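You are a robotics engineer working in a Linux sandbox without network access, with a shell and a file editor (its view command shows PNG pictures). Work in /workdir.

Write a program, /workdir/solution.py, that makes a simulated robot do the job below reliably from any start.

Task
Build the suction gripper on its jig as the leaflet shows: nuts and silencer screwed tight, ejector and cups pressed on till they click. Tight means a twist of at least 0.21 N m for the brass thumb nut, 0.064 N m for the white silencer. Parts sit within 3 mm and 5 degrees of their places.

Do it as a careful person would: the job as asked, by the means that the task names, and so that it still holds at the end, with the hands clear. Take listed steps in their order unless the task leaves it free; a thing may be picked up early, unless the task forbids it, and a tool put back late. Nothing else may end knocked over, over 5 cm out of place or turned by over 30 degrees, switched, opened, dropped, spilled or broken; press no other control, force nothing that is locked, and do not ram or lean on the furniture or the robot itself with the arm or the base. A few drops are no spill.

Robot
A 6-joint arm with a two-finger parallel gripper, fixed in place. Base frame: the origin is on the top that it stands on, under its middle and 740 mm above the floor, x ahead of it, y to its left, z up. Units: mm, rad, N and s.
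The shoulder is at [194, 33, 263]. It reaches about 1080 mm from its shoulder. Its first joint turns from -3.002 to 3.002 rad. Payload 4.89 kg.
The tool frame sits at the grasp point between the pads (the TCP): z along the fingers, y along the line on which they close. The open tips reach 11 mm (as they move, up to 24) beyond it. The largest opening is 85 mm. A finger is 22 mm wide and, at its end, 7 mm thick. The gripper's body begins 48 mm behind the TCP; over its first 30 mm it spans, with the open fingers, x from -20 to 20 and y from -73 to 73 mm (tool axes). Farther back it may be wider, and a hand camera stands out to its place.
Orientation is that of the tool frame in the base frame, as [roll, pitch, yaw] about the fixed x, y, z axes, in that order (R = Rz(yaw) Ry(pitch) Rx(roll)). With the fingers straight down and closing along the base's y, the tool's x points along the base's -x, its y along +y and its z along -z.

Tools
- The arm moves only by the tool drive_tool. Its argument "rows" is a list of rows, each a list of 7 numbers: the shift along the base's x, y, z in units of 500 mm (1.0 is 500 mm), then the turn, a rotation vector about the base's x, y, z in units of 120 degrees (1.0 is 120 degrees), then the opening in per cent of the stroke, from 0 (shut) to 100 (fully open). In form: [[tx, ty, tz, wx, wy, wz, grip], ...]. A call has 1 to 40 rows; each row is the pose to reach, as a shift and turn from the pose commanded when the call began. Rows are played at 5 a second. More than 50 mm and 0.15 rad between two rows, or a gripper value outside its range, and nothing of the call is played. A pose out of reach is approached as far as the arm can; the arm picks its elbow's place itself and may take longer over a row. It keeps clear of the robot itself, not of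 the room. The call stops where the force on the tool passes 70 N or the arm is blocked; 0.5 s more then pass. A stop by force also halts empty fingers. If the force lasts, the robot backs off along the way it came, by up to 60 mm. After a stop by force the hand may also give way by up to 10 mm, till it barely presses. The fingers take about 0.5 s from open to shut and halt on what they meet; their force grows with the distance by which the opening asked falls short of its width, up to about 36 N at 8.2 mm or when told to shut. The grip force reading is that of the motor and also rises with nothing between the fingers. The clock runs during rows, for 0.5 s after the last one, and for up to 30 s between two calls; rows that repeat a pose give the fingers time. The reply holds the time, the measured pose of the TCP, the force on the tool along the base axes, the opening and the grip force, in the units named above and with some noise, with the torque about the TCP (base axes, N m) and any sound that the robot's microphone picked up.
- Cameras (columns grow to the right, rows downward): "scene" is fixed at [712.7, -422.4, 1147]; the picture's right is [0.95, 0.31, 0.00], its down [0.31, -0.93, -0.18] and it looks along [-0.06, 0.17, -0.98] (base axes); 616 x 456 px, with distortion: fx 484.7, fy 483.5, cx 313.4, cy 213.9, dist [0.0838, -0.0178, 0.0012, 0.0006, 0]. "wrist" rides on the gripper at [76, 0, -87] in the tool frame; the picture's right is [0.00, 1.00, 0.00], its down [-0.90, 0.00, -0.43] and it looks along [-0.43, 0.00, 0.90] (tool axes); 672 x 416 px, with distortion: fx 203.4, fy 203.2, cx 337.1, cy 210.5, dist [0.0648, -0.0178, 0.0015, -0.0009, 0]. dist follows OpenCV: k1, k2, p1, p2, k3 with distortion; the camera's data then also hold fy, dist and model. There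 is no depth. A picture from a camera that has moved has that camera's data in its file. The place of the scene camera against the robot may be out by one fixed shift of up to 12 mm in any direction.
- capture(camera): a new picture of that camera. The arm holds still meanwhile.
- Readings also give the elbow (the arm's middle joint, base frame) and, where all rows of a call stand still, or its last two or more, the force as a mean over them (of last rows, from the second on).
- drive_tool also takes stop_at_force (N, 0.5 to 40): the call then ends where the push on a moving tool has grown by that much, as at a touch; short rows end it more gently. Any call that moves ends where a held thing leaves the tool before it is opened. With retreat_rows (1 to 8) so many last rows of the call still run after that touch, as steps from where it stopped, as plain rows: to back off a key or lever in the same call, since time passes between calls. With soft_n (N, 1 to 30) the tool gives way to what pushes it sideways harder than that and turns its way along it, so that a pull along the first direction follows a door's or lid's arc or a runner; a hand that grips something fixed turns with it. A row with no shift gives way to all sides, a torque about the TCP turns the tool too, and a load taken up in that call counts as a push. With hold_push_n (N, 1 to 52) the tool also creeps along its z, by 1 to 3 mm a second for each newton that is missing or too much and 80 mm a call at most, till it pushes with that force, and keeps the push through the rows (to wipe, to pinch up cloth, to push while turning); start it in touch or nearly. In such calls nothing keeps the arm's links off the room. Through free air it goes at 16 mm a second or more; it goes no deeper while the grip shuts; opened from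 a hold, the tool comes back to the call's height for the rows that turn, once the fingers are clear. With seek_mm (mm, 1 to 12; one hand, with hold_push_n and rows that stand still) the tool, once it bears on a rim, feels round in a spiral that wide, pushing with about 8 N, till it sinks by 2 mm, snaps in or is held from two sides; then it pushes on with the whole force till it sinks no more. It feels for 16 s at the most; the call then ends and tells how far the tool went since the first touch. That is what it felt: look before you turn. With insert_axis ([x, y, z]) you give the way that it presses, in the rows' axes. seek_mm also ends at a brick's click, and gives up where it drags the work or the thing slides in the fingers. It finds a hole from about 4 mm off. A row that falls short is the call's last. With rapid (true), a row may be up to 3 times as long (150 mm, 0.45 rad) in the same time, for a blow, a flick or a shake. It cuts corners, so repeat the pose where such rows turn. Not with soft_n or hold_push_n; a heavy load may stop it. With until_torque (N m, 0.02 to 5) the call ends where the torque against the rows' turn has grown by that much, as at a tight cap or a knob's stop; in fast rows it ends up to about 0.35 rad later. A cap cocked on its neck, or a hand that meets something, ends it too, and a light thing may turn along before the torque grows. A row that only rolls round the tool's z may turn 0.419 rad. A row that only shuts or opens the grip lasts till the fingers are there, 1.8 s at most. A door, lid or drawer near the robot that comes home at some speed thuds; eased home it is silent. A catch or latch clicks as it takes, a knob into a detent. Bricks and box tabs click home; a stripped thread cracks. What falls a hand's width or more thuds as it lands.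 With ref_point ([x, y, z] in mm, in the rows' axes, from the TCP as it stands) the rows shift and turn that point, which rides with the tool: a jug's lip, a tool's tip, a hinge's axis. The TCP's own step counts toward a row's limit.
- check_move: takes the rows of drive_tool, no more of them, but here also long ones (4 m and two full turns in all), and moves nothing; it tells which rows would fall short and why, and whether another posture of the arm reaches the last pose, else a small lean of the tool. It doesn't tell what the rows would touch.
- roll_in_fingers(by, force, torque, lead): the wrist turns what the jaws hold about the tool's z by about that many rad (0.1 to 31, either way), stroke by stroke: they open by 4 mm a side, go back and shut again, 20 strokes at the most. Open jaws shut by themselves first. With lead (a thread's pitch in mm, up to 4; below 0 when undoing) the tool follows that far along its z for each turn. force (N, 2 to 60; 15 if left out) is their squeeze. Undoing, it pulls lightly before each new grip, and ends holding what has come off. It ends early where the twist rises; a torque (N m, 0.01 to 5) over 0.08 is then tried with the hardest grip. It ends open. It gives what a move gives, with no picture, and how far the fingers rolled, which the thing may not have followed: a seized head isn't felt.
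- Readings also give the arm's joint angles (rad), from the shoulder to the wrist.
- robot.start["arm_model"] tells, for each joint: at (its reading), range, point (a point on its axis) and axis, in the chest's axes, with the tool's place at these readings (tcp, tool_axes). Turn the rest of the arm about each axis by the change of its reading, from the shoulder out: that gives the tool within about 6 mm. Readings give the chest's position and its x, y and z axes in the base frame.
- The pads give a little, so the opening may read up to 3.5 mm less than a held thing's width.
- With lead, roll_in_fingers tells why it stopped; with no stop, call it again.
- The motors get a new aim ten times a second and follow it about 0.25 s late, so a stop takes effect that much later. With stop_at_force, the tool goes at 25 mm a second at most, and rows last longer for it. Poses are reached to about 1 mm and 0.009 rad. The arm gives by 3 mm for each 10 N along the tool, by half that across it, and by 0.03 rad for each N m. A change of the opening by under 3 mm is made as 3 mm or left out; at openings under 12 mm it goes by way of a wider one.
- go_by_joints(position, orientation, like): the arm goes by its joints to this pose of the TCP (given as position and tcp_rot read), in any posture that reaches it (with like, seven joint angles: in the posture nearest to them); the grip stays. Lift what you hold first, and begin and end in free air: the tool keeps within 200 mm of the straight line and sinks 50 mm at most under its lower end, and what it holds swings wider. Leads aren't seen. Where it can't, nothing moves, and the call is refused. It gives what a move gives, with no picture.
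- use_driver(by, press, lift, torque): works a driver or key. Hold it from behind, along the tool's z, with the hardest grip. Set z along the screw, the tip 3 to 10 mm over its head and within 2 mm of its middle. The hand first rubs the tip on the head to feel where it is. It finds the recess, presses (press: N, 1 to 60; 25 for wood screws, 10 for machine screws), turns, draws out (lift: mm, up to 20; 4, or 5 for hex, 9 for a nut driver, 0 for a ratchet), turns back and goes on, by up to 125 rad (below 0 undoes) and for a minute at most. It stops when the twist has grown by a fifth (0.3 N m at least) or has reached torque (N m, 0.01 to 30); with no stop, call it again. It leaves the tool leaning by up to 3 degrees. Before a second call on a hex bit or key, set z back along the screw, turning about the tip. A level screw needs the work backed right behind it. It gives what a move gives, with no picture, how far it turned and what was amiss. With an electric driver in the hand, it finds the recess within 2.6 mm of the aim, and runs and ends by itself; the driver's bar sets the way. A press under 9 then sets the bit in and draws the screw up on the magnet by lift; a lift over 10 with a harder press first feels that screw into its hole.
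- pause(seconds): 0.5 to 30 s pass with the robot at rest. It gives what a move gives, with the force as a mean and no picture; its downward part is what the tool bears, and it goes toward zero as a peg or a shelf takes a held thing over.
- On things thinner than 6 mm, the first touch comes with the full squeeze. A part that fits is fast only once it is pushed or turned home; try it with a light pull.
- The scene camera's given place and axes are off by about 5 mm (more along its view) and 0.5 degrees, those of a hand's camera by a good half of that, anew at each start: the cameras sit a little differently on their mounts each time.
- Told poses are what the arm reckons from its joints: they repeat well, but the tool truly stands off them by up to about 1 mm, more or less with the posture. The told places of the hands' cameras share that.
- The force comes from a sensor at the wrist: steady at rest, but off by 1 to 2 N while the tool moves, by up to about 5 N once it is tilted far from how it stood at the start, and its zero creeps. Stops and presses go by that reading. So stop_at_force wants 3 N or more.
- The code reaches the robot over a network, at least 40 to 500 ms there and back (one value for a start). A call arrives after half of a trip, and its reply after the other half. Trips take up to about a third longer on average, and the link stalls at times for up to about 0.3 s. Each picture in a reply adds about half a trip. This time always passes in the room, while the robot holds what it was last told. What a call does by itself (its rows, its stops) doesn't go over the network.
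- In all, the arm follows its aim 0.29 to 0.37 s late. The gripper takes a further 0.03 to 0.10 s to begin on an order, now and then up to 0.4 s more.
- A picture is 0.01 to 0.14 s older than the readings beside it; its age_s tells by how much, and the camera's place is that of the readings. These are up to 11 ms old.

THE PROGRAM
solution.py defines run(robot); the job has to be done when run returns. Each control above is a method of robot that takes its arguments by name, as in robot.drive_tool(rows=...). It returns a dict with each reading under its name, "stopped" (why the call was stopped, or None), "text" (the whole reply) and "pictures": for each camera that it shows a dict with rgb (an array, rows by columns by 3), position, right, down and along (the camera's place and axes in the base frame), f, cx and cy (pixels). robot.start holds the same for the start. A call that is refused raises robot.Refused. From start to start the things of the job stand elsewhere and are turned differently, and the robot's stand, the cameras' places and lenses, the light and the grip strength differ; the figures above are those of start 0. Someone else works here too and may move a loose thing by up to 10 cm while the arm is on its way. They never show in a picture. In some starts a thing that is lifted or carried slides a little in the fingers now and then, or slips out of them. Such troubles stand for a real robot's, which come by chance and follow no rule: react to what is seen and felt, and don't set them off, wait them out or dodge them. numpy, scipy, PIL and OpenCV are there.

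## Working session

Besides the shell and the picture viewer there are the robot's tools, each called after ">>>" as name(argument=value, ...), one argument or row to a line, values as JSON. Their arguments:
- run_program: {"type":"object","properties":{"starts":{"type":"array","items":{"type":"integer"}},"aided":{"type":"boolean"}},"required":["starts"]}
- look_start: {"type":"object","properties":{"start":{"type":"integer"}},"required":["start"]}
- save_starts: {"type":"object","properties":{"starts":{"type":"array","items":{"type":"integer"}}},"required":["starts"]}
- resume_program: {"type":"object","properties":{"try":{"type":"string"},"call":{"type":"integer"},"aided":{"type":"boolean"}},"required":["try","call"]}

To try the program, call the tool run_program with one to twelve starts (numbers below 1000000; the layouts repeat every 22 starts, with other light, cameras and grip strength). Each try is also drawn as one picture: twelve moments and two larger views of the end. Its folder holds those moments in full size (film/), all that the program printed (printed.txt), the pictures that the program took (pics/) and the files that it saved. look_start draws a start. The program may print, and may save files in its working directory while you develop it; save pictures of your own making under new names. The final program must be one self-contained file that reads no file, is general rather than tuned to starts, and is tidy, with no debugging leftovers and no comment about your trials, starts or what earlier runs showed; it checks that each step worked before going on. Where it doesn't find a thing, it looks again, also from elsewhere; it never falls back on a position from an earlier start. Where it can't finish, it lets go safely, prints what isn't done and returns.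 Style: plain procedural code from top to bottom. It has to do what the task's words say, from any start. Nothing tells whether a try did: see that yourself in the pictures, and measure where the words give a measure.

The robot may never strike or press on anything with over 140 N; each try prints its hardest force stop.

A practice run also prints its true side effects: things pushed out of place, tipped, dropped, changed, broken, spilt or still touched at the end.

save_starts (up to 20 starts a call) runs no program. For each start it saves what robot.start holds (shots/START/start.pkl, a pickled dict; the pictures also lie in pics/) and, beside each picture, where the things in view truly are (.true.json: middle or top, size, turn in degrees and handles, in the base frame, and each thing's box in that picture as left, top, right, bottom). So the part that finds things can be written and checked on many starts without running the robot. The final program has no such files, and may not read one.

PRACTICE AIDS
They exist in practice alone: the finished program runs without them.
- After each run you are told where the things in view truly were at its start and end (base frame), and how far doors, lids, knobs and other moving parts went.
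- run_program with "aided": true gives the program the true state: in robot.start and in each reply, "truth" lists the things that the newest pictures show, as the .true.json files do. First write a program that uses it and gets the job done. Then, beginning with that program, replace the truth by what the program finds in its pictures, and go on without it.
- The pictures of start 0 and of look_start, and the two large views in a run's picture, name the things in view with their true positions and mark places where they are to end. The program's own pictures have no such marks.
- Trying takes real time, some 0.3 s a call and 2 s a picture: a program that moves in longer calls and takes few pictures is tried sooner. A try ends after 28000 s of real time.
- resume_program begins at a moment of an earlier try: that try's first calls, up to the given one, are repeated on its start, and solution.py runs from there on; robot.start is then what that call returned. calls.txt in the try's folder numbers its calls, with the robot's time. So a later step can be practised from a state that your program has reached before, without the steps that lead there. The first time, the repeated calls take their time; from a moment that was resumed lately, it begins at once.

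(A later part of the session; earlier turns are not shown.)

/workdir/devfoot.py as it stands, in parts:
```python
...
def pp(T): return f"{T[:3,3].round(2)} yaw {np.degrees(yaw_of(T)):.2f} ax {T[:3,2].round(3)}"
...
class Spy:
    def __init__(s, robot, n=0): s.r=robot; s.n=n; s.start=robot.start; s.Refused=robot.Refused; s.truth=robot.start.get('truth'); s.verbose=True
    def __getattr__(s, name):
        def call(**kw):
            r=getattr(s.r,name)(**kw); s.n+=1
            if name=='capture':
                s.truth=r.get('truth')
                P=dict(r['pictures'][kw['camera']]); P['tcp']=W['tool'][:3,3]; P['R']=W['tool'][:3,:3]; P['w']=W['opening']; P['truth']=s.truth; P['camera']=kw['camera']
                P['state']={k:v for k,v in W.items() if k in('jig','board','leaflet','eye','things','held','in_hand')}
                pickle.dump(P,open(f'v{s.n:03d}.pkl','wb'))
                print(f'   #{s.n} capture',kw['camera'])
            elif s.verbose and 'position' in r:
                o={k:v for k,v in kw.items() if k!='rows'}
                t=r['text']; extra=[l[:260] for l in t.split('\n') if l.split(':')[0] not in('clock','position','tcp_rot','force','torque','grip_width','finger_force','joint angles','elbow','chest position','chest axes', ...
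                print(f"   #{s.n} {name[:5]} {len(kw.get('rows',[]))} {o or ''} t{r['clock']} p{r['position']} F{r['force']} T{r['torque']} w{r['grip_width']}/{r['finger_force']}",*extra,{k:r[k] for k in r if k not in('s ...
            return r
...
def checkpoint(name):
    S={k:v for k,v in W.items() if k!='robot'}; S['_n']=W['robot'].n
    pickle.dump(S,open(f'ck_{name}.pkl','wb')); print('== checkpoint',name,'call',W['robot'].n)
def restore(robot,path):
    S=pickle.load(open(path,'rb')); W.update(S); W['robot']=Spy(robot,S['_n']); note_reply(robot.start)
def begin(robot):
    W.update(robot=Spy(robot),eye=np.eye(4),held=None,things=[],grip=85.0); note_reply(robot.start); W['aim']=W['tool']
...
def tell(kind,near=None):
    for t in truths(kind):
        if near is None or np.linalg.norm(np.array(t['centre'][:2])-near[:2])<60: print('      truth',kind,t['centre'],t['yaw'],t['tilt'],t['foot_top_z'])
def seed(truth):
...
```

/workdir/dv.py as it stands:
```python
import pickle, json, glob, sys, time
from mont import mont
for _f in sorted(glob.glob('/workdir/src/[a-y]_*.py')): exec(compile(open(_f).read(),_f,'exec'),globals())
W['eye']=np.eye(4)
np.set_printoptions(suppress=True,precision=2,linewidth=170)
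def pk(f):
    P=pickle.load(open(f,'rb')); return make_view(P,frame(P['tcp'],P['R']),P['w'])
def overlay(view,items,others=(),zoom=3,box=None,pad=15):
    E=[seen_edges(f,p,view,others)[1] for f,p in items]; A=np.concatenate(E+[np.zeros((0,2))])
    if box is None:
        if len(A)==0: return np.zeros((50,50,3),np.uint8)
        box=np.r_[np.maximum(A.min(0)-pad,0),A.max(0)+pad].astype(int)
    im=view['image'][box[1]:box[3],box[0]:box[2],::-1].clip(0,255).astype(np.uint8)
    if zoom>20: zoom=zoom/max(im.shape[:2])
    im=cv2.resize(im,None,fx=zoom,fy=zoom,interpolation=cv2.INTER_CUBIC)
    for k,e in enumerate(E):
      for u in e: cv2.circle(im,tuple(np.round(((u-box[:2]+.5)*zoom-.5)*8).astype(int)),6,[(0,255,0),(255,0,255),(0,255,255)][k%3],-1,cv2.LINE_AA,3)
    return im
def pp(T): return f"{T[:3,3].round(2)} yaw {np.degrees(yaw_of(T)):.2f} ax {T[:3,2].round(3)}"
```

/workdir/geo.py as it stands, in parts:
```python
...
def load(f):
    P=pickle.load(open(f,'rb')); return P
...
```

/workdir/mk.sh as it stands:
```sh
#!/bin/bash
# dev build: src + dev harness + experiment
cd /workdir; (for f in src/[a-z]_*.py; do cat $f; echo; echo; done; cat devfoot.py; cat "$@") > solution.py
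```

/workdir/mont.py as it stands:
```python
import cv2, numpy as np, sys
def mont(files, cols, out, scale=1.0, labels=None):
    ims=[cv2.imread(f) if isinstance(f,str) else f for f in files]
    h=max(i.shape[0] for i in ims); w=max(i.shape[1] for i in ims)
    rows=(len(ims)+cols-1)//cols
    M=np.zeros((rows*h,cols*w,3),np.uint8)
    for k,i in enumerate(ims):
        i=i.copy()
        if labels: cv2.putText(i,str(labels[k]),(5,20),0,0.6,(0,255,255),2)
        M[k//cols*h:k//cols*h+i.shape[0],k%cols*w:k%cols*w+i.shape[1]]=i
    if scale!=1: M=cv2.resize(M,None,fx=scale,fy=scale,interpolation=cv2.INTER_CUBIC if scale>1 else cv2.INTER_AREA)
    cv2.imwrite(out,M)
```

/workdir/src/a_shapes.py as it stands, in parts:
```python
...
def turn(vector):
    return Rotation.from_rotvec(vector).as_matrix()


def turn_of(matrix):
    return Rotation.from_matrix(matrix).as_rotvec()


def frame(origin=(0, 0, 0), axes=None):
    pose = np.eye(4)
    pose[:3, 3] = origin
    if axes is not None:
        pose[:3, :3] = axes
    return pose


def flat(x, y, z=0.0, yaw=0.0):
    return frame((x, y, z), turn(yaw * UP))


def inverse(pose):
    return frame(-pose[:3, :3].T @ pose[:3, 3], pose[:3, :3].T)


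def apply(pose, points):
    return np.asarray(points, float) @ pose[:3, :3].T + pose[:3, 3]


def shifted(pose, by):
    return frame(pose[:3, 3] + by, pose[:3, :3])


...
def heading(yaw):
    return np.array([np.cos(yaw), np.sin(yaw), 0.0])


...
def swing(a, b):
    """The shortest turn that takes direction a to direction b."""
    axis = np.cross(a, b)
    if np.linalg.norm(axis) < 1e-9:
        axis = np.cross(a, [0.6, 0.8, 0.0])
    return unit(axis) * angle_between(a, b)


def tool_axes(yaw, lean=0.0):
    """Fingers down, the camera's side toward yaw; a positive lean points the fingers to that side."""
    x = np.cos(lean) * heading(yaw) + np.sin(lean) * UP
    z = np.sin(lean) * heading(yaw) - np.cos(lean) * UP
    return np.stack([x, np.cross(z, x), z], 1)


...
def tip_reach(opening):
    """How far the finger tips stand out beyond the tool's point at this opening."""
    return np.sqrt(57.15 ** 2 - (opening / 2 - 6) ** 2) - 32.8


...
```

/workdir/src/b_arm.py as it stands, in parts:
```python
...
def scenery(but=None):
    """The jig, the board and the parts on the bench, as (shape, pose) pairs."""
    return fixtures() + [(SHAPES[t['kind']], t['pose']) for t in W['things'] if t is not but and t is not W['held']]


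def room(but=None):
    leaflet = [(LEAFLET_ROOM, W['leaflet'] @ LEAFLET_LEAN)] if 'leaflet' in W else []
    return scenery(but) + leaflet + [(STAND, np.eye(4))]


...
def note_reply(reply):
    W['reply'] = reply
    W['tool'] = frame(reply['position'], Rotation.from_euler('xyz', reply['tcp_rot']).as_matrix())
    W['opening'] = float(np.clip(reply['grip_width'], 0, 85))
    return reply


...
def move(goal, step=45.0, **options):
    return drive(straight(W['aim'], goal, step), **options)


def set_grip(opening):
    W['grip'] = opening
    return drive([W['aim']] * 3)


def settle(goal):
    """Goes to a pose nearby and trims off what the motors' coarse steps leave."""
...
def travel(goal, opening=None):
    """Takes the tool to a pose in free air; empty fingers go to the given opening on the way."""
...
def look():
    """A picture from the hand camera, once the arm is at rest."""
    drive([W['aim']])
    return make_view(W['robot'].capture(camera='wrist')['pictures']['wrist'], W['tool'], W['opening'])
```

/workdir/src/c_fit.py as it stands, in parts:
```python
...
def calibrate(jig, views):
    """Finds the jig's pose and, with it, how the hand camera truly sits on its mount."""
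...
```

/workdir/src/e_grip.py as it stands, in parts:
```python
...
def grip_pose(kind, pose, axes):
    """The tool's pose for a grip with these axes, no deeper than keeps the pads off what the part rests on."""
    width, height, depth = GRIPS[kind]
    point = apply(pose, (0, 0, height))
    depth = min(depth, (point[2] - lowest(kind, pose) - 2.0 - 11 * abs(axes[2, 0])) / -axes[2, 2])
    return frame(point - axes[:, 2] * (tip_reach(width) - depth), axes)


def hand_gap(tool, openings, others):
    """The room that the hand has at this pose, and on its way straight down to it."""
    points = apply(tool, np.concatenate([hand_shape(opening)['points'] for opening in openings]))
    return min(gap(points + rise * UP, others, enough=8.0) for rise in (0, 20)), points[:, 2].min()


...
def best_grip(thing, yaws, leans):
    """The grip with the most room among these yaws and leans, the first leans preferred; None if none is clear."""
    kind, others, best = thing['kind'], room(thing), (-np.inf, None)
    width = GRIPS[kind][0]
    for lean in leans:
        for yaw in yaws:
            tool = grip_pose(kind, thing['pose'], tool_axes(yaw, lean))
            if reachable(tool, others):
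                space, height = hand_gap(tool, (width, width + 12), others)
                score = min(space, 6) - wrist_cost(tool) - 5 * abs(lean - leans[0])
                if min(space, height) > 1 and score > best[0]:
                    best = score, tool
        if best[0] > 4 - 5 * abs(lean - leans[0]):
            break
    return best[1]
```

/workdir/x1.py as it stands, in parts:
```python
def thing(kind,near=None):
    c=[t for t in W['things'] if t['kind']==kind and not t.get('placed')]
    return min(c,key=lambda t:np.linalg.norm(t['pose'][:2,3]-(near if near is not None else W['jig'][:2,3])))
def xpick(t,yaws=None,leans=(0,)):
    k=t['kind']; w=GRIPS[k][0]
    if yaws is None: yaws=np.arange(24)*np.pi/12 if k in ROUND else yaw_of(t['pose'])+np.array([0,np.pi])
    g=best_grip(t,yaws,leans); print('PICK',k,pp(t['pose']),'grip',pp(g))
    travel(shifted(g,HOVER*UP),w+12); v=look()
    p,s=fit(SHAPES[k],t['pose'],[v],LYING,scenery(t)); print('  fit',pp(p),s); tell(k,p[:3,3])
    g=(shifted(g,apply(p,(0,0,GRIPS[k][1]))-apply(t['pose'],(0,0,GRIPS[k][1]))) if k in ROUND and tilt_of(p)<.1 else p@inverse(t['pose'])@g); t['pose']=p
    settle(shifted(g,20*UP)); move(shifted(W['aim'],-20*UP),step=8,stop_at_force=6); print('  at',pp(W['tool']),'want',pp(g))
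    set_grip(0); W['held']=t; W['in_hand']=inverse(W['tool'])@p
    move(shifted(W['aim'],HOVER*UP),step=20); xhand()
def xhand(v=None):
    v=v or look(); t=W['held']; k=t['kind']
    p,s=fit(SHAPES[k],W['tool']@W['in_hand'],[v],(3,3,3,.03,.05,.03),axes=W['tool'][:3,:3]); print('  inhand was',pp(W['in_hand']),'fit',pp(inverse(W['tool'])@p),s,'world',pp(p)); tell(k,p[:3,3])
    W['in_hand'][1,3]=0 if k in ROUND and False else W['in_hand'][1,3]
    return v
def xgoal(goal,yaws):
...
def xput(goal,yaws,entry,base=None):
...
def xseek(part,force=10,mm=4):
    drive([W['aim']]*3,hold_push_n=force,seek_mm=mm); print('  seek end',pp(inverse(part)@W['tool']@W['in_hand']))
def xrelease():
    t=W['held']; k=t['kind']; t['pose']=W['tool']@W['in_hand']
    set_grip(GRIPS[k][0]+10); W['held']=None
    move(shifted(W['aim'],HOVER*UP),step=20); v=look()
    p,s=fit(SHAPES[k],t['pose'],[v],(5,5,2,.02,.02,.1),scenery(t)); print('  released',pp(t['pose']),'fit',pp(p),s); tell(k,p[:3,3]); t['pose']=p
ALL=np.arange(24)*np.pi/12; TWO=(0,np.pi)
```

```bash
cd /workdir && cat > x2.py <<'E'
def run(robot):
    begin(robot); seed(robot.start['truth']); W['jig']=flat(510,-360,0,0); W['board']=flat(817,-402,0,0.02)
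    views=[]
    for yaw,lean in ((np.pi,0),(-1.3,0.2),(0.3,-0.1)):
        R=tool_axes(yaw,lean); travel(frame(W['jig'][:3,3]+[0,0,30]-130*R[:,2],R)); views.append(look())
    W['jig'],s=calibrate(W['jig'],views); print(pp(W['jig']),s,W['eye'][:3,3],turn_of(W['eye'][:3,:3]))
    checkpoint('views')
    t=thing('spine'); xpick(t); checkpoint('spine_held')
    part=xput(W['jig']@flat(0,0,40),TWO,10,(JIG,W['jig'])); checkpoint('spine_down')
    if (inverse(part)@W['tool']@W['in_hand'])[2,3]>3: xseek(part)
    xrelease(); t['placed']=True; checkpoint('spine_done')
E
./mk.sh x1.py x2.py; python3 -c "import solution"
```

```text
(no output)
```

>>> run_program(
  starts=[11],
  aided=true,
)

```text
start 11: the program ran to its end; ended at 38 s after 27 calls; force stops 0; side effects: none; picture: runs/007_start11/film.png
truly, at the start (base frame, mm): gripper spine middle [395.0, -554.0, 20.0], turned 169.0 degrees; black cup rail middle [299.0, -235.0, 23.0], turned -168.0 degrees; yellow buffer sleeve middle [882.0, -475.0, 19.0], turned -155.0 degrees; yellow buffer sleeve middle [780.0, -303.0, 19.0], turned 92.0 degrees; black cup rail middle [200.0, -324.0, 23.0], turned -2.0 degrees; yellow buffer sleeve middle [569.0, -509.0, 11.0], turned 154.0 degrees; yellow buffer sleeve middle [834.0, -437.0, 19.0], turned 10.0 degrees; brass thumb nut middle [431.0, -303.0, 18.0], turned -37.0 degrees; blue suction cup middle [894.0, -157.0, 17.0], turned -2.0 degrees; blue suction cup middle [787.0, -531.0, 17.0], turned -78.0 degrees; brass thumb nut middle [440.0, -405.0, 18.0], turned -115.0 degrees; blue suction cup middle [700.0, -413.0, 25.0], turned 133.0 degrees; blue suction cup middle [680.0, -237.0, 17.0], turned 150.0 degrees; red vacuum ejector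 middle [92.0, -354.0, 13.0], turned -4.0 degrees; white silencer middle [582.0, -415.0, 21.0], turned -144.0 degrees; leaflet middle [621.0, -93.0, 133.0], turned 0.0 degrees
truly, at the end (base frame, mm): gripper spine middle [500.0, -360.0, 60.0], turned -180.0 degrees; black cup rail middle [299.0, -235.0, 23.0], turned -168.0 degrees; yellow buffer sleeve middle [882.0, -475.0, 19.0], turned -155.0 degrees; yellow buffer sleeve middle [780.0, -303.0, 19.0], turned 92.0 degrees; black cup rail middle [200.0, -324.0, 23.0], turned -2.0 degrees; yellow buffer sleeve middle [569.0, -509.0, 11.0], turned 154.0 degrees; yellow buffer sleeve middle [834.0, -437.0, 19.0], turned 10.0 degrees; brass thumb nut middle [431.0, -303.0, 18.0], turned -37.0 degrees; blue suction cup middle [894.0, -157.0, 17.0], turned -2.0 degrees; blue suction cup middle [787.0, -531.0, 17.0], turned -78.0 degrees; brass thumb nut middle [440.0, -405.0, 18.0], turned -115.0 degrees; blue suction cup middle [700.0, -413.0, 25.0], turned 133.0 degrees; blue suction cup middle [680.0, -237.0, 17.0], turned 150.0 degrees; red vacuum ejector middle [92.0, -354.0, 13.0], turned -4.0 degrees; white silencer middle [582.0, -415.0, 21.0], turned -144.0 degrees; leaflet middle [621.0, -93.0, 133.0], turned 0.0 degrees
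.1, -0.01, 0.05] w44.1/42.9 mean force: [0.08, 0.65, 0.67] {'mean force': [0.08, 0.65, 0.67]}
   #16 drive 3  t26.3 p[394.6, -554.5, 74.9] F[0.0, -0.1, -4.9] T[0.03, 0.0, -0.02] w44.1/43.1 
   #17 drive 1  t27.3 p[394.6, -554.5, 75.0] F[0.1, 0.0, -4.8] T[0.01, 0.02, -0.02] w44.1/42.9 mean force: [-0.05, -0.15, -5.07] {'mean force': [-0.05, -0.15, -5.07]}
   #18 capture wrist
  inhand was [ 0.33  0.21 25.55] yaw -179.98 ax [ 0.  0. -1.] fit [ 0.93  0.47 24.69] yaw -179.94 ax [ 0.01  0.   -1.  ] 0.6653153138558985 world [ 395.42 -555.17   50.31] yaw 169.46 ax [ 0.01 -0.    1.  ]
      truth spine [395.0, -555.0, 69.0] 169.0 0 [49.0, 89.0]
== checkpoint spine_held call 18
  goal score 3.416487782059471
PUT spine [ 500.34 -360.64   40.68] yaw -179.74 ax [-0. -0.  1.]
   #19 drive 8  t29.9 p[499.8, -360.1, 105.6] F[-0.4, -0.7, -4.5] T[0.09, -0.07, 0.01] w44.1/42.4 
   #20 drive 1  t30.9 p[499.7, -360.3, 105.6] F[-0.2, -0.4, -4.6] T[0.05, -0.05, 0.01] w44.1/42.5 mean force: [-0.44, -0.43, -4.45] {'mean force': [-0.44, -0.43, -4.45]}
   #21 capture wrist
  inhand was [ 0.33  0.21 25.55] yaw -179.98 ax [ 0.  0. -1.] fit [ 0.62  0.27 24.7 ] yaw 179.97 ax [ 0.01  0.   -1.  ] 0.6028068950568741 world [ 500.47 -360.66   80.9 ] yaw -179.74 ax [0. 0. 1.]
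      truth spine [500.0, -360.0, 100.0] -180.0 0 [80.0, 119.0]
  base [ 500.36 -360.64    0.68] yaw 0.26 ax [-0. -0.  1.] -> [ 500.54 -360.39    1.02] yaw 0.28 ax [-0. -0.  1.] 0.7498457495917172
   #22 drive 1  t32.0 p[499.8, -360.5, 80.3] F[-0.4, -0.3, -4.1] T[0.04, -0.06, 0.0] w44.1/43.0 
  off [ 0.26  0.4  13.73] yaw -0.07 ax [ 0. -0.  1.]
   #23 drive 4 {'stop_at_force': 5} t33.6 p[499.9, -360.2, 65.8] F[-0.5, 0.7, -0.1] T[0.17, 0.19, -0.07] w44.1/42.9 
  end [ 0.16  0.05 -0.77] yaw -0.07 ax [ 0. -0.  1.]
== checkpoint spine_down call 23
   #24 drive 3  t35.2 p[499.8, -360.5, 64.3] F[-0.6, -0.1, 0.0] T[0.01, -0.1, 0.03] w54.4/0.0 mean force: [-0.85, -0.25, 0.11] {'mean force': [-0.85, -0.25, 0.11]}
   #25 drive 3  t36.5 p[499.9, -360.2, 114.7] F[-0.3, -0.1, -0.4] T[0.0, -0.04, -0.04] w54.4/0.0 
   #26 drive 1  t37.5 p[499.9, -360.2, 114.7] F[-0.5, -0.1, -0.5] T[0.01, -0.08, -0.03] w54.4/0.1 mean force: [-0.33, -0.19, -0.29] {'mean force': [-0.33, -0.19, -0.29]}
   #27 capture wrist
  released [ 500.38 -360.45   40.25] yaw -179.79 ax [-0.  0.  1.] fit [ 500.36 -360.89   40.34] yaw -179.72 ax [0. 0. 1.] 0.6310945043336771
      truth spine [500.0, -360.0, 60.0] -180.0 0 [40.0, 79.0]
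== checkpoint spine_done call 27
```

```bash
cd /workdir && python3 - <<'E'
s=open('devfoot.py').read()
s=s.replace("KIND={","""_print=print; _log=[]
def print(*a,**k):
    if not _log: _log.append(open('log.txt','w'))
    _print(*a,file=_log[0],flush=True)
KIND={""")
s=s.replace("""'truth',"joints allow a turn about the tool's z of")]""","""'truth','mean force',"joints allow a turn about the tool's z of")]""")
open('devfoot.py','w').write(s)
E
cat > x3.py <<'E'
def xstage(t,spot):
    k=t['kind']; part=xgoal(flat(*spot),ALL); tool=part@inverse(W['in_hand'])
    travel(shifted(tool,15*UP)); move(shifted(tool,-2*UP),step=4,stop_at_force=4); xrelease()
def run(robot):
    restore(robot,'/workdir/runs/007_start11/ck_spine_done.pkl')
    sp=[t for t in W['things'] if t['kind']=='spine'][0]
    for near,spot in (((431,-303),(340,-540,0)),((440,-405),(420,-550,0))):
        t=thing('nut',np.array(near)); xpick(t); xstage(t,spot)
    checkpoint('nuts_staged')
    t=thing('silencer'); 
    travel(frame(apply(t['pose'],(0,0,17))+70*UP,tool_axes(-1.5))); v=look(); best=(0,None); c=apply(t['pose'],(0,0,17))
    for a in np.arange(12)*np.pi/6:
        p,s=fit(SHAPES['silencer'],frame(c,turn(swing(UP,heading(a))))@frame((0,0,-17)),[v],LYING,scenery(t)); print(a,pp(p),s)
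        if s>best[0]: best=s,p
    t['pose']=best[1]; checkpoint('sil_seen')
E
./mk.sh x1.py x3.py
```

```text
(no output)
```

>>> resume_program(
  try="007_start11",
  call=27,
  aided=true,
)

```text
start 11: the program crashed; ended at 38 s after 0 calls; force stops 0; side effects: none; picture: runs/008_start11/film.png
truly, at the start (base frame, mm): gripper spine middle [395.0, -554.0, 20.0], turned 169.0 degrees; black cup rail middle [299.0, -235.0, 23.0], turned -168.0 degrees; yellow buffer sleeve middle [882.0, -475.0, 19.0], turned -155.0 degrees; yellow buffer sleeve middle [780.0, -303.0, 19.0], turned 92.0 degrees; black cup rail middle [200.0, -324.0, 23.0], turned -2.0 degrees; yellow buffer sleeve middle [569.0, -509.0, 11.0], turned 154.0 degrees; yellow buffer sleeve middle [834.0, -437.0, 19.0], turned 10.0 degrees; brass thumb nut middle [431.0, -303.0, 18.0], turned -37.0 degrees; blue suction cup middle [894.0, -157.0, 17.0], turned -2.0 degrees; blue suction cup middle [787.0, -531.0, 17.0], turned -78.0 degrees; brass thumb nut middle [440.0, -405.0, 18.0], turned -115.0 degrees; blue suction cup middle [700.0, -413.0, 25.0], turned 133.0 degrees; blue suction cup middle [680.0, -237.0, 17.0], turned 150.0 degrees; red vacuum ejector middle [92.0, -354.0, 13.0], turned -4.0 degrees; white silencer middle [582.0, -415.0, 21.0], turned -144.0 degrees; leaflet middle [621.0, -93.0, 133.0], turned 0.0 degrees
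truly, at the end (base frame, mm): gripper spine middle [500.0, -360.0, 60.0], turned -180.0 degrees; black cup rail middle [299.0, -235.0, 23.0], turned -168.0 degrees; yellow buffer sleeve middle [882.0, -475.0, 19.0], turned -155.0 degrees; yellow buffer sleeve middle [780.0, -303.0, 19.0], turned 92.0 degrees; black cup rail middle [200.0, -324.0, 23.0], turned -2.0 degrees; yellow buffer sleeve middle [569.0, -509.0, 11.0], turned 154.0 degrees; yellow buffer sleeve middle [834.0, -437.0, 19.0], turned 10.0 degrees; brass thumb nut middle [431.0, -303.0, 18.0], turned -37.0 degrees; blue suction cup middle [894.0, -157.0, 17.0], turned -2.0 degrees; blue suction cup middle [787.0, -531.0, 17.0], turned -78.0 degrees; brass thumb nut middle [440.0, -405.0, 18.0], turned -115.0 degrees; blue suction cup middle [700.0, -413.0, 25.0], turned 133.0 degrees; blue suction cup middle [680.0, -237.0, 17.0], turned 150.0 degrees; red vacuum ejector middle [92.0, -354.0, 13.0], turned -4.0 degrees; white silencer middle [582.0, -415.0, 21.0], turned -144.0 degrees; leaflet middle [621.0, -93.0, 133.0], turned 0.0 degrees
Traceback (most recent call last):
  File "solution.py", line 735, in run
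    t=thing('nut',np.array(near)); xpick(t); xstage(t,spot)
                                   ~~~~~^^^
  File "solution.py", line 687, in xpick
    g=best_grip(t,yaws,leans); print('PICK',k,pp(t['pose']),'grip',pp(g))
                                                                   ~~^^^
  File "solution.py", line 638, in pp
    def pp(T): return f"{T[:3,3].round(2)} yaw {np.degrees(yaw_of(T)):.2f} ax {T[:3,2].round(3)}"
                         ~^^^^^^
TypeError: 'NoneType' object is not subscriptable
```

```bash
cd /workdir && cat > t3.py <<'E'
from dv import *
W.update(pickle.load(open('runs/007_start11/ck_spine_done.pkl','rb')))
for t in W['things']:
  if t['kind']=='nut':
    for spine in (1,0):
      others=[o for o in room(t) if spine or o[0] is not SHAPES['spine']]
      print(pp(t['pose']),spine)
      for lean in (0,.3,-.3):
        print(lean,[round(float(hand_gap(grip_pose('nut',t['pose'],tool_axes(y,lean)),(29.5,41),others)[0]),1) for y in np.arange(24)*np.pi/12])
print(pp(W['jig']))
E
python3 t3.py
```

```text
[ 431. -303.   10.] yaw -37.00 ax [0. 0. 1.] 1
0 [-1.1, -2.5, -7.1, -8.6, -10.2, -6.5, 0.1, 0.9, 0.9, -0.2, -2.1, -0.7, -1.1, -2.5, -7.1, -8.6, -10.2, -6.5, 0.1, 0.9, 0.9, -0.2, -2.1, -0.7]
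0.3 [-5.3, -9.8, -9.0, -8.5, -10.2, -6.5, -0.7, -3.0, -5.3, -5.3, -5.2, -5.2, -5.1, -3.9, -6.9, -10.3, -10.3, -8.4, -8.1, -5.3, -4.3, 0.9, -1.5, -5.3]
-0.3 [-5.1, -3.9, -6.9, -10.3, -10.3, -8.4, -8.1, -5.3, -4.3, 0.9, -1.5, -5.3, -5.3, -9.8, -9.0, -8.5, -10.2, -6.5, -0.7, -3.0, -5.3, -5.3, -5.2, -5.2]
[ 431. -303.   10.] yaw -37.00 ax [0. 0. 1.] 0
0 [0.9, -2.5, -7.1, -8.6, -10.2, -6.5, 0.1, 0.9, 3.8, 2.0, 2.0, 2.1, 0.9, -2.5, -7.1, -8.6, -10.2, -6.5, 0.1, 0.9, 3.8, 2.0, 2.0, 2.1]
0.3 [-5.3, -9.8, -9.0, -8.5, -10.2, -6.5, -0.7, 1.3, 1.3, 1.3, 1.2, 0.3, 1.3, -2.5, -6.9, -10.3, -10.3, -8.4, -8.1, -5.3, -4.3, 0.9, -1.5, -5.3]
-0.3 [1.3, -2.5, -6.9, -10.3, -10.3, -8.4, -8.1, -5.3, -4.3, 0.9, -1.5, -5.3, -5.3, -9.8, -9.0, -8.5, -10.2, -6.5, -0.7, 1.3, 1.3, 1.3, 1.2, 0.3]
[ 440. -405.   10.] yaw -115.00 ax [0. 0. 1.] 1
0 [-10.0, -10.8, -9.4, -7.9, -2.5, -0.4, 3.8, 0.9, -2.0, -7.8, -7.8, -10.8, -10.0, -10.8, -9.4, -7.9, -2.5, -0.4, 3.8, 0.9, -2.0, -7.8, -7.8, -10.8]
0.3 [-10.0, -10.5, -8.7, -5.8, -1.5, 1.3, -2.5, -5.3, -2.8, -5.9, -6.8, -10.4, -9.9, -11.4, -10.5, -8.3, -7.2, -5.4, -5.5, -5.3, -7.1, -7.1, -9.3, -11.4]
-0.3 [-9.9, -11.4, -10.5, -8.3, -7.2, -5.4, -5.5, -5.3, -7.1, -7.1, -9.3, -11.4, -10.0, -10.5, -8.7, -5.8, -1.5, 1.3, -2.5, -5.3, -2.8, -5.9, -6.8, -10.4]
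[ 440. -405.   10.] yaw -115.00 ax [0. 0. 1.] 0
0 [-10.0, -10.8, -9.4, -5.7, 0.0, 3.8, 3.8, 0.9, 0.9, -3.4, -6.3, -10.8, -10.0, -10.8, -9.4, -5.7, 0.0, 3.8, 3.8, 0.9, 0.9, -3.4, -6.3, -10.8]
0.3 [-10.0, -10.5, -8.7, -4.7, 0.5, 1.3, -2.5, -5.3, -2.8, -3.4, -5.9, -10.4, -9.9, -11.4, -10.5, -8.3, -4.4, 0.9, 1.3, 1.3, -0.9, -6.1, -9.3, -11.4]
-0.3 [-9.9, -11.4, -10.5, -8.3, -4.4, 0.9, 1.3, 1.3, -0.9, -6.1, -9.3, -11.4, -10.0, -10.5, -8.7, -4.7, 0.5, 1.3, -2.5, -5.3, -2.8, -3.4, -5.9, -10.4]
[ 500.36 -360.64    0.68] yaw 0.26 ax [-0. -0.  1.]
```

```bash
cd /workdir && sed -i 's/min(space, height) > 1 and/min(space, height) > 0.5 and/' src/e_grip.py && sed -i 's/yaws=np.arange(24)\*np.pi\/12 if k in ROUND/yaws=np.arange(72)*np.pi\/36 if k in ROUND/' x1.py && ./mk.sh x1.py x3.py
```

```text
(no output)
```

>>> resume_program(
  try="007_start11",
  call=27,
  aided=true,
)

```text
start 11: the program ran to its end; ended at 87 s after 35 calls; force stops 0; side effects: none; picture: runs/009_start11/film.png
truly, at the start (base frame, mm): gripper spine middle [395.0, -554.0, 20.0], turned 169.0 degrees; black cup rail middle [299.0, -235.0, 23.0], turned -168.0 degrees; yellow buffer sleeve middle [882.0, -475.0, 19.0], turned -155.0 degrees; yellow buffer sleeve middle [780.0, -303.0, 19.0], turned 92.0 degrees; black cup rail middle [200.0, -324.0, 23.0], turned -2.0 degrees; yellow buffer sleeve middle [569.0, -509.0, 11.0], turned 154.0 degrees; yellow buffer sleeve middle [834.0, -437.0, 19.0], turned 10.0 degrees; brass thumb nut middle [431.0, -303.0, 18.0], turned -37.0 degrees; blue suction cup middle [894.0, -157.0, 17.0], turned -2.0 degrees; blue suction cup middle [787.0, -531.0, 17.0], turned -78.0 degrees; brass thumb nut middle [440.0, -405.0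, 18.0], turned -115.0 degrees; blue suction cup middle [700.0, -413.0, 25.0], turned 133.0 degrees; blue suction cup middle [680.0, -237.0, 17.0], turned 150.0 degrees; red vacuum ejector middle [92.0, -354.0, 13.0], turned -4.0 degrees; white silencer middle [582.0, -415.0, 21.0], turned -144.0 degrees; leaflet middle [621.0, -93.0, 133.0], turned 0.0 degrees
truly, at the end (base frame, mm): gripper spine middle [500.0, -360.0, 60.0], turned -180.0 degrees; black cup rail middle [299.0, -235.0, 23.0], turned -168.0 degrees; yellow buffer sleeve middle [882.0, -475.0, 19.0], turned -155.0 degrees; yellow buffer sleeve middle [780.0, -303.0, 19.0], turned 92.0 degrees; black cup rail middle [200.0, -324.0, 23.0], turned -2.0 degrees; yellow buffer sleeve middle [569.0, -509.0, 11.0], turned 154.0 degrees; yellow buffer sleeve middle [834.0, -437.0, 19.0], turned 10.0 degrees; brass thumb nut middle [341.0, -540.0, 8.0], turned -65.0 degrees; blue suction cup middle [894.0, -157.0, 17.0], turned -2.0 degrees; blue suction cup middle [787.0, -531.0, 17.0], turned -78.0 degrees; brass thumb nut middle [420.0, -549.0, 8.0], turned -118.0 degrees; blue suction cup middle [700.0, -413.0, 25.0], turned 133.0 degrees; blue suction cup middle [680.0, -237.0, 17.0], turned 150.0 degrees; red vacuum ejector middle [92.0, -354.0, 13.0], turned -4.0 degrees; white silencer middle [582.0, -415.0, 21.0], turned -144.0 degrees; parts board middle [805.0, -400.0, 10.0], turned 0.0 degrees
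```

```bash
cd /workdir && cut -c1-230 $(ls -d runs/*/ | tail -1)log.txt
```

```text
PICK nut [ 431. -303.   10.] yaw -37.00 ax [0. 0. 1.] grip [ 431.   -303.     38.18] yaw 115.00 ax [-0.  0. -1.]
   #28 drive 17  t42.5 p[431.3, -303.4, 88.5] F[-0.4, -0.2, -0.1] T[0.04, -0.06, 0.01] w41.6/0.2 
   #29 drive 1  t43.5 p[431.3, -303.4, 88.5] F[-0.1, -0.2, -0.3] T[0.04, -0.01, 0.01] w41.6/0.0 {'mean force': [-0.26, -0.34, -0.04]}
   #30 capture wrist
  fit [ 431.53 -304.01    9.95] yaw -37.28 ax [ 0. -0.  1.] 0.7973950159462596
      truth nut [431.0, -303.0, 18.0] -37.0 0 [10.0, 26.0]
   #31 drive 1  t44.6 p[431.4, -303.5, 58.0] F[-0.1, -0.4, 0.6] T[0.05, -0.01, 0.01] w41.6/0.1 
   #32 drive 3 {'stop_at_force': 6} t46.1 p[432.0, -303.5, 38.2] F[-0.4, 0.0, 0.2] T[0.01, -0.06, 0.02] w41.6/0.1 
  at [ 432.  -303.5   38.2] yaw 114.99 ax [ 0. -0. -1.] want [ 431.53 -304.01   38.13] yaw 115.00 ax [-0.  0. -1.]
   #33 drive 3  t47.7 p[432.0, -303.6, 38.2] F[-0.7, 0.3, 0.8] T[0.02, -0.07, 0.02] w27.5/42.9 {'mean force': [-0.47, 0.03, 0.62]}
   #34 drive 3  t49.0 p[431.6, -303.6, 88.2] F[0.0, 0.1, -0.9] T[-0.02, -0.01, -0.02] w27.5/42.3 
   #35 drive 1  t50.0 p[431.7, -303.6, 88.2] F[0.0, -0.2, -0.9] T[0.03, -0.01, -0.01] w27.5/42.8 {'mean force': [-0.2, -0.27, -0.81]}
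   #36 capture wrist
  inhand was [-0.09 -0.61 28.25] yaw 152.27 ax [-0.  0. -1.] fit [-0.4   0.2  27.65] yaw 152.27 ax [ 0.01 -0.01 -1.  ] 0.7996864128352936 world [ 432.1  -303.95   60.55] yaw -37.28 ax [-0.01  0.01  1.  ]
      truth nut [432.0, -303.0, 68.0] -42.0 0 [60.0, 76.0]
  goal score 5.99480453445637
   #37 drive 10  t53.2 p[340.6, -540.1, 43.3] F[-0.6, -0.1, -0.1] T[0.01, -0.1, 0.01] w27.5/42.8 
   #38 drive 5 {'stop_at_force': 4} t55.1 p[341.3, -539.8, 28.2] F[-0.6, -0.2, 0.9] T[0.02, -0.1, 0.02] w27.5/42.8 stopped in row 5: the force on the tool changed by as much as was asked; the commanded pose now lies on the row's l
   #39 drive 3  t56.6 p[341.3, -539.8, 28.2] F[-0.6, 0.0, 0.1] T[0.0, -0.1, 0.02] w39.9/0.1 {'mean force': [-0.55, -0.07, 0.48]}
   #40 drive 3  t58.0 p[341.3, -539.9, 77.9] F[-0.3, -0.3, -0.2] T[0.04, -0.02, -0.01] w39.9/0.1 
   #41 drive 1  t59.0 p[341.2, -539.8, 78.3] F[-0.4, -1.0, -0.4] T[0.13, -0.05, -0.01] w39.9/0.0 {'mean force': [-0.3, -0.64, -0.41]}
   #42 capture wrist
  released [ 340.6  -540.17   -0.05] yaw -59.97 ax [0.   0.01 1.  ] fit [ 341.54 -540.81   -0.4 ] yaw -59.95 ax [0. 0. 1.] 0.7594122329505189
      truth nut [341.0, -540.0, 8.0] -65.0 0 [0.0, 16.0]
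PICK nut [ 440. -405.   10.] yaw -115.00 ax [0. 0. 1.] grip [ 440.   -405.     38.18] yaw 90.00 ax [ 0.  0. -1.]
   #43 drive 2  t61.0 p[368.3, -509.6, 99.7] F[-0.5, -0.1, 0.2] T[0.0, -0.12, 0.0] w39.9/0.2 
   #44 drive 4  t62.5 p[439.9, -404.5, 88.0] F[-0.7, 0.2, 0.2] T[-0.05, -0.11, 0.0] w39.9/0.1 
   #45 drive 1  t63.5 p[439.9, -404.5, 88.0] F[-0.9, -0.1, 0.3] T[-0.01, -0.13, 0.01] w39.9/0.0 {'mean force': [-0.83, 0.1, 0.12]}
   #46 capture wrist
  fit [ 440.41 -405.31    9.94] yaw -115.08 ax [-0. -0.  1.] 0.771702834650007
      truth nut [440.0, -405.0, 18.0] -115.0 0 [10.0, 26.0]
   #47 drive 1  t64.6 p[439.9, -404.6, 58.5] F[-0.5, -0.3, 0.3] T[0.02, -0.08, 0.01] w39.9/0.1 
   #48 drive 1  t65.5 p[440.2, -405.7, 58.3] F[-0.8, 0.2, 0.3] T[-0.02, -0.12, 0.02] w39.9/0.0 
   #49 drive 3 {'stop_at_force': 6} t67.1 p[440.7, -405.7, 37.3] F[-0.6, -0.2, 0.2] T[0.01, -0.1, 0.01] w39.9/0.1 
  at [ 440.7 -405.7   37.3] yaw 90.18 ax [ 0.    0.01 -1.  ] want [ 440.41 -405.31   38.12] yaw 90.00 ax [ 0.  0. -1.]
   #50 drive 3  t68.6 p[440.7, -405.6, 37.1] F[-0.2, 0.0, 0.1] T[-0.04, -0.04, 0.0] w27.5/43.1 {'mean force': [-0.66, -0.3, 0.3]}
   #51 drive 3  t70.0 p[440.7, -405.4, 88.0] F[-0.7, 0.3, -0.6] T[-0.03, -0.09, 0.0] w27.5/42.6 
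   #52 drive 1  t70.9 p[440.7, -405.5, 87.9] F[-0.6, 0.2, -1.0] T[-0.01, -0.08, -0.01] w27.5/42.5 {'mean force': [-0.78, 0.2, -0.84]}
   #53 capture wrist
  inhand was [ 0.29 -0.39 27.16] yaw -155.14 ax [-0.  0. -1.] fit [ 0.39  0.42 27.07] yaw -155.14 ax [-0.  0. -1.] 0.8665830915028374 world [ 441.21 -405.11   60.83] yaw -115.08 ax [-0. -0.  1.]
      truth nut [441.0, -404.0, 69.0] -113.0 0 [61.0, 77.0]
  goal score 5.99492284485855
   #54 drive 7  t73.5 p[420.2, -550.1, 42.1] F[-0.3, -0.3, -0.5] T[0.03, -0.05, 0.0] w27.5/42.7 
   #55 drive 5 {'stop_at_force': 4} t75.4 p[420.0, -550.2, 27.1] F[-0.8, 0.2, 0.4] T[-0.01, -0.12, 0.02] w27.5/42.7 stopped in row 5: the force on the tool changed by as much as was asked; the commanded pose now lies on the row's 
   #56 drive 3  t77.0 p[419.9, -550.2, 27.0] F[-1.0, 0.3, 0.3] T[-0.03, -0.15, 0.02] w39.9/0.1 {'mean force': [-0.78, 0.15, 0.39]}
   #57 drive 3  t78.3 p[420.2, -549.9, 76.8] F[-0.7, -0.4, -0.1] T[0.06, -0.11, 0.01] w39.9/0.0 
   #58 drive 1  t79.3 p[420.3, -550.0, 76.8] F[-0.3, -0.2, -0.2] T[0.03, -0.06, 0.01] w39.9/0.1 {'mean force': [-0.28, -0.28, -0.17]}
   #59 capture wrist
  released [ 419.81 -549.89   -0.06] yaw -120.06 ax [-0.  0.  1.] fit [ 420.66 -549.95   -0.61] yaw -120.06 ax [-0. -0.  1.] 0.7646324054479621
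      truth nut [420.0, -549.0, 8.0] -118.0 0 [0.0, 16.0]
== checkpoint nuts_staged call 59
   #60 drive 27  t85.8 p[582.3, -415.3, 91.4] F[-0.4, -0.1, 0.5] T[0.02, -0.06, -0.01] w39.9/0.1 
   #61 drive 1  t86.7 p[582.2, -415.2, 91.2] F[-0.4, -0.3, 0.2] T[0.05, -0.06, -0.01] w39.9/0.1 {'mean force': [-0.29, -0.06, 0.33]}
   #62 capture wrist
0.0 [ 566.16 -415.3    20.99] yaw -177.64 ax [ 1.    0.04 -0.  ] 0.21133176928472708
0.5235987755982988 [ 569.53 -426.46   21.  ] yaw -50.60 ax [ 0.77  0.64 -0.  ] 0.5014421773078689
1.0471975511965976 [ 573.83 -431.01   20.99] yaw -35.59 ax [ 0.58  0.81 -0.  ] 0.3846097994960607
1.5707963267948966 [ 581.84 -432.18   20.98] yaw -2.83 ax [ 0.05  1.   -0.  ] 0.22176483341653946
2.0943951023931953 [ 590.87 -427.66   20.99] yaw 31.58 ax [-0.52  0.85 -0.  ] 0.22418519091593667
2.6179938779914944 [ 600.33 -432.97   21.  ] yaw 47.10 ax [-0.73  0.68 -0.  ] 0.31504606600141305
3.141592653589793 [ 603.43 -418.16   21.01] yaw -13.36 ax [-0.99  0.13  0.  ] 0.2824930527234535
3.665191429188092 [ 600.83 -410.24   20.99] yaw -72.90 ax [-0.96 -0.29  0.  ] 0.23057659745982467
4.1887902047863905 [ 592.63 -399.29   20.99] yaw -27.42 ax [-0.46 -0.89 -0.  ] 0.297292798012625
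4.71238898038469 [ 588.18 -399.17   20.98] yaw -10.61 ax [-0.18 -0.98 -0.  ] 0.21060608721117946
5.235987755982989 [ 574.12 -402.21   21.  ] yaw 34.33 ax [ 0.56 -0.83  0.  ] 0.3552567333402842
5.759586531581287 [ 570.44 -407.11   21.01] yaw 53.09 ax [ 0.8 -0.6  0. ] 0.3358180781384556
== checkpoint sil_seen call 62
```

```bash
cd /workdir && python3 - <<'E'
s=open('devfoot.py').read()
s=s.replace("""'chest axes','truth','pictures',""","""'chest axes','truth','pictures','mean force',""")
s=s.replace("extra=[l[:260]","extra=[l.replace('the force on the tool changed by as much as was asked','FORCE').split('; the commanded pose')[0][:400]")
s=s.replace("elif s.verbose and 'position' in r:","elif 'position' in r and (s.verbose or len(kw)>1 or name!='drive_tool' or r['stopped'] or 'sound' in r['text']):").replace("s.verbose=True","s.verbose=False")
open('devfoot.py','w').write(s)
E
cat >> x1.py <<'E'
def xstage(t,spot):
    k=t['kind']; part=xgoal(flat(*spot),ALL); tool=part@inverse(W['in_hand'])
    travel(shifted(tool,15*UP)); move(shifted(tool,-2*UP),step=4,stop_at_force=4); xrelease()
def depth(part): return (inverse(part)@W['tool']@W['in_hand'])[2,3]
E
cat > x4.py <<'E'
def run(robot):
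    restore(robot,'/workdir/runs/009_start11/ck_sil_seen.pkl')
    sp=[t for t in W['things'] if t['kind']=='spine'][0]
    t=thing('silencer'); a=np.arctan2(t['pose'][1,2],t['pose'][0,2])
    g=frame(apply(t['pose'],(0,0,17))+(tip_reach(34)-8.5)*UP,tool_axes(a+np.pi/2)); print(hand_gap(g,(34,44),room(t)))
    travel(shifted(g,50*UP),44); settle(shifted(g,20*UP)); move(g,step=5,stop_at_force=5); W['robot'].verbose=True; set_grip(0); W['robot'].verbose=False
    W['held']=t; W['in_hand']=inverse(W['tool'])@t['pose']; move(shifted(W['aim'],70*UP),step=20); xhand()
    part=frame((500,-540,11),turn(swing(UP,heading(-1.0))))@frame((0,0,-17)); tool=frame((500,-540,g[2,3]-10),tool_axes(-1.0+np.pi/2))
    travel(shifted(tool,15*UP)); move(shifted(tool,-2*UP),step=4,stop_at_force=4); t['pose']=W['tool']@W['in_hand']; set_grip(46); W['held']=None; move(shifted(W['aim'],50*UP)); v=look()
    t['pose'],s=fit(SHAPES['silencer'],t['pose'],[v],LYING); print(pp(t['pose']),s); tell('silencer')
    checkpoint('sil_staged')
    for side in (-1,1):
        t=thing('rail'); xpick(t)
        part=xput(sp['pose']@flat(95*side,0,16,np.pi/2),TWO,23,(SHAPES['spine'],sp['pose']))
        if depth(part)>3: xseek(part)
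        xrelease(); t['placed']=True
    checkpoint('rails')
    t=thing('nut'); xpick(t); checkpoint('nut_held')
    part=xput(sp['pose']@flat(95,0,30),ALL,9,(SHAPES['spine'],sp['pose'])); checkpoint('nut_on')
    W['robot'].verbose=True
    r=note_reply(W['robot'].roll_in_fingers(by=20,lead=1.25,torque=0.25)); W['aim']=W['tool']; print(r['text'][:900]); look(); tell('nut')
    checkpoint('rolled')
E
./mk.sh x1.py x4.py
```

```text
(no output)
```

>>> resume_program(
  try="009_start11",
  call=62,
  aided=true,
)

```text
start 11: the program ran to its end; ended at 265 s after 80 calls; force stops 0; side effects: sg nut1 is still touched; picture: runs/010_start11/film.png
truly, at the start (base frame, mm): gripper spine middle [395.0, -554.0, 20.0], turned 169.0 degrees; black cup rail middle [299.0, -235.0, 23.0], turned -168.0 degrees; yellow buffer sleeve middle [882.0, -475.0, 19.0], turned -155.0 degrees; yellow buffer sleeve middle [780.0, -303.0, 19.0], turned 92.0 degrees; black cup rail middle [200.0, -324.0, 23.0], turned -2.0 degrees; yellow buffer sleeve middle [569.0, -509.0, 11.0], turned 154.0 degrees; yellow buffer sleeve middle [834.0, -437.0, 19.0], turned 10.0 degrees; brass thumb nut middle [431.0, -303.0, 18.0], turned -37.0 degrees; blue suction cup middle [894.0, -157.0, 17.0], turned -2.0 degrees; blue suction cup middle [787.0, -531.0, 17.0], turned -78.0 degrees; brass thumb nut middle [440.0, -405.0, 18.0], turned -115.0 degrees; blue suction cup middle [700.0, -413.0, 25.0], turned 133.0 degrees; blue suction cup middle [680.0, -237.0, 17.0], turned 150.0 degrees; red vacuum ejector middle [92.0, -354.0, 13.0], turned -4.0 degrees; white silencer middle [582.0, -415.0, 21.0], turned -144.0 degrees; leaflet middle [621.0, -93.0, 133.0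], turned 0.0 degrees
truly, at the end (base frame, mm): gripper spine middle [500.0, -360.0, 60.0], turned -180.0 degrees; black cup rail middle [595.0, -359.0, 79.0], turned -180.0 degrees; yellow buffer sleeve middle [882.0, -475.0, 19.0], turned -155.0 degrees; yellow buffer sleeve middle [780.0, -303.0, 19.0], turned 92.0 degrees; black cup rail middle [405.0, -360.0, 79.0], turned 0.0 degrees; yellow buffer sleeve middle [569.0, -509.0, 11.0], turned 154.0 degrees; yellow buffer sleeve middle [834.0, -437.0, 19.0], turned 10.0 degrees; brass thumb nut middle [341.0, -540.0, 8.0], turned -65.0 degrees; blue suction cup middle [894.0, -157.0, 17.0], turned -2.0 degrees; blue suction cup middle [787.0, -531.0, 17.0], turned -78.0 degrees; brass thumb nut middle [405.0, -360.0, 82.0], turned -52.0 degrees; blue suction cup middle [700.0, -413.0, 25.0], turned 133.0 degrees; blue suction cup middle [680.0, -237.0, 17.0], turned 150.0 degrees; red vacuum ejector middle [92.0, -354.0, 13.0], turned -4.0 degrees; white silencer middle [497.0, -541.0, 11.0], turned -149.0 degrees; leaflet middle [621.0, -93.0, 133.0], turned 0.0 degrees
```

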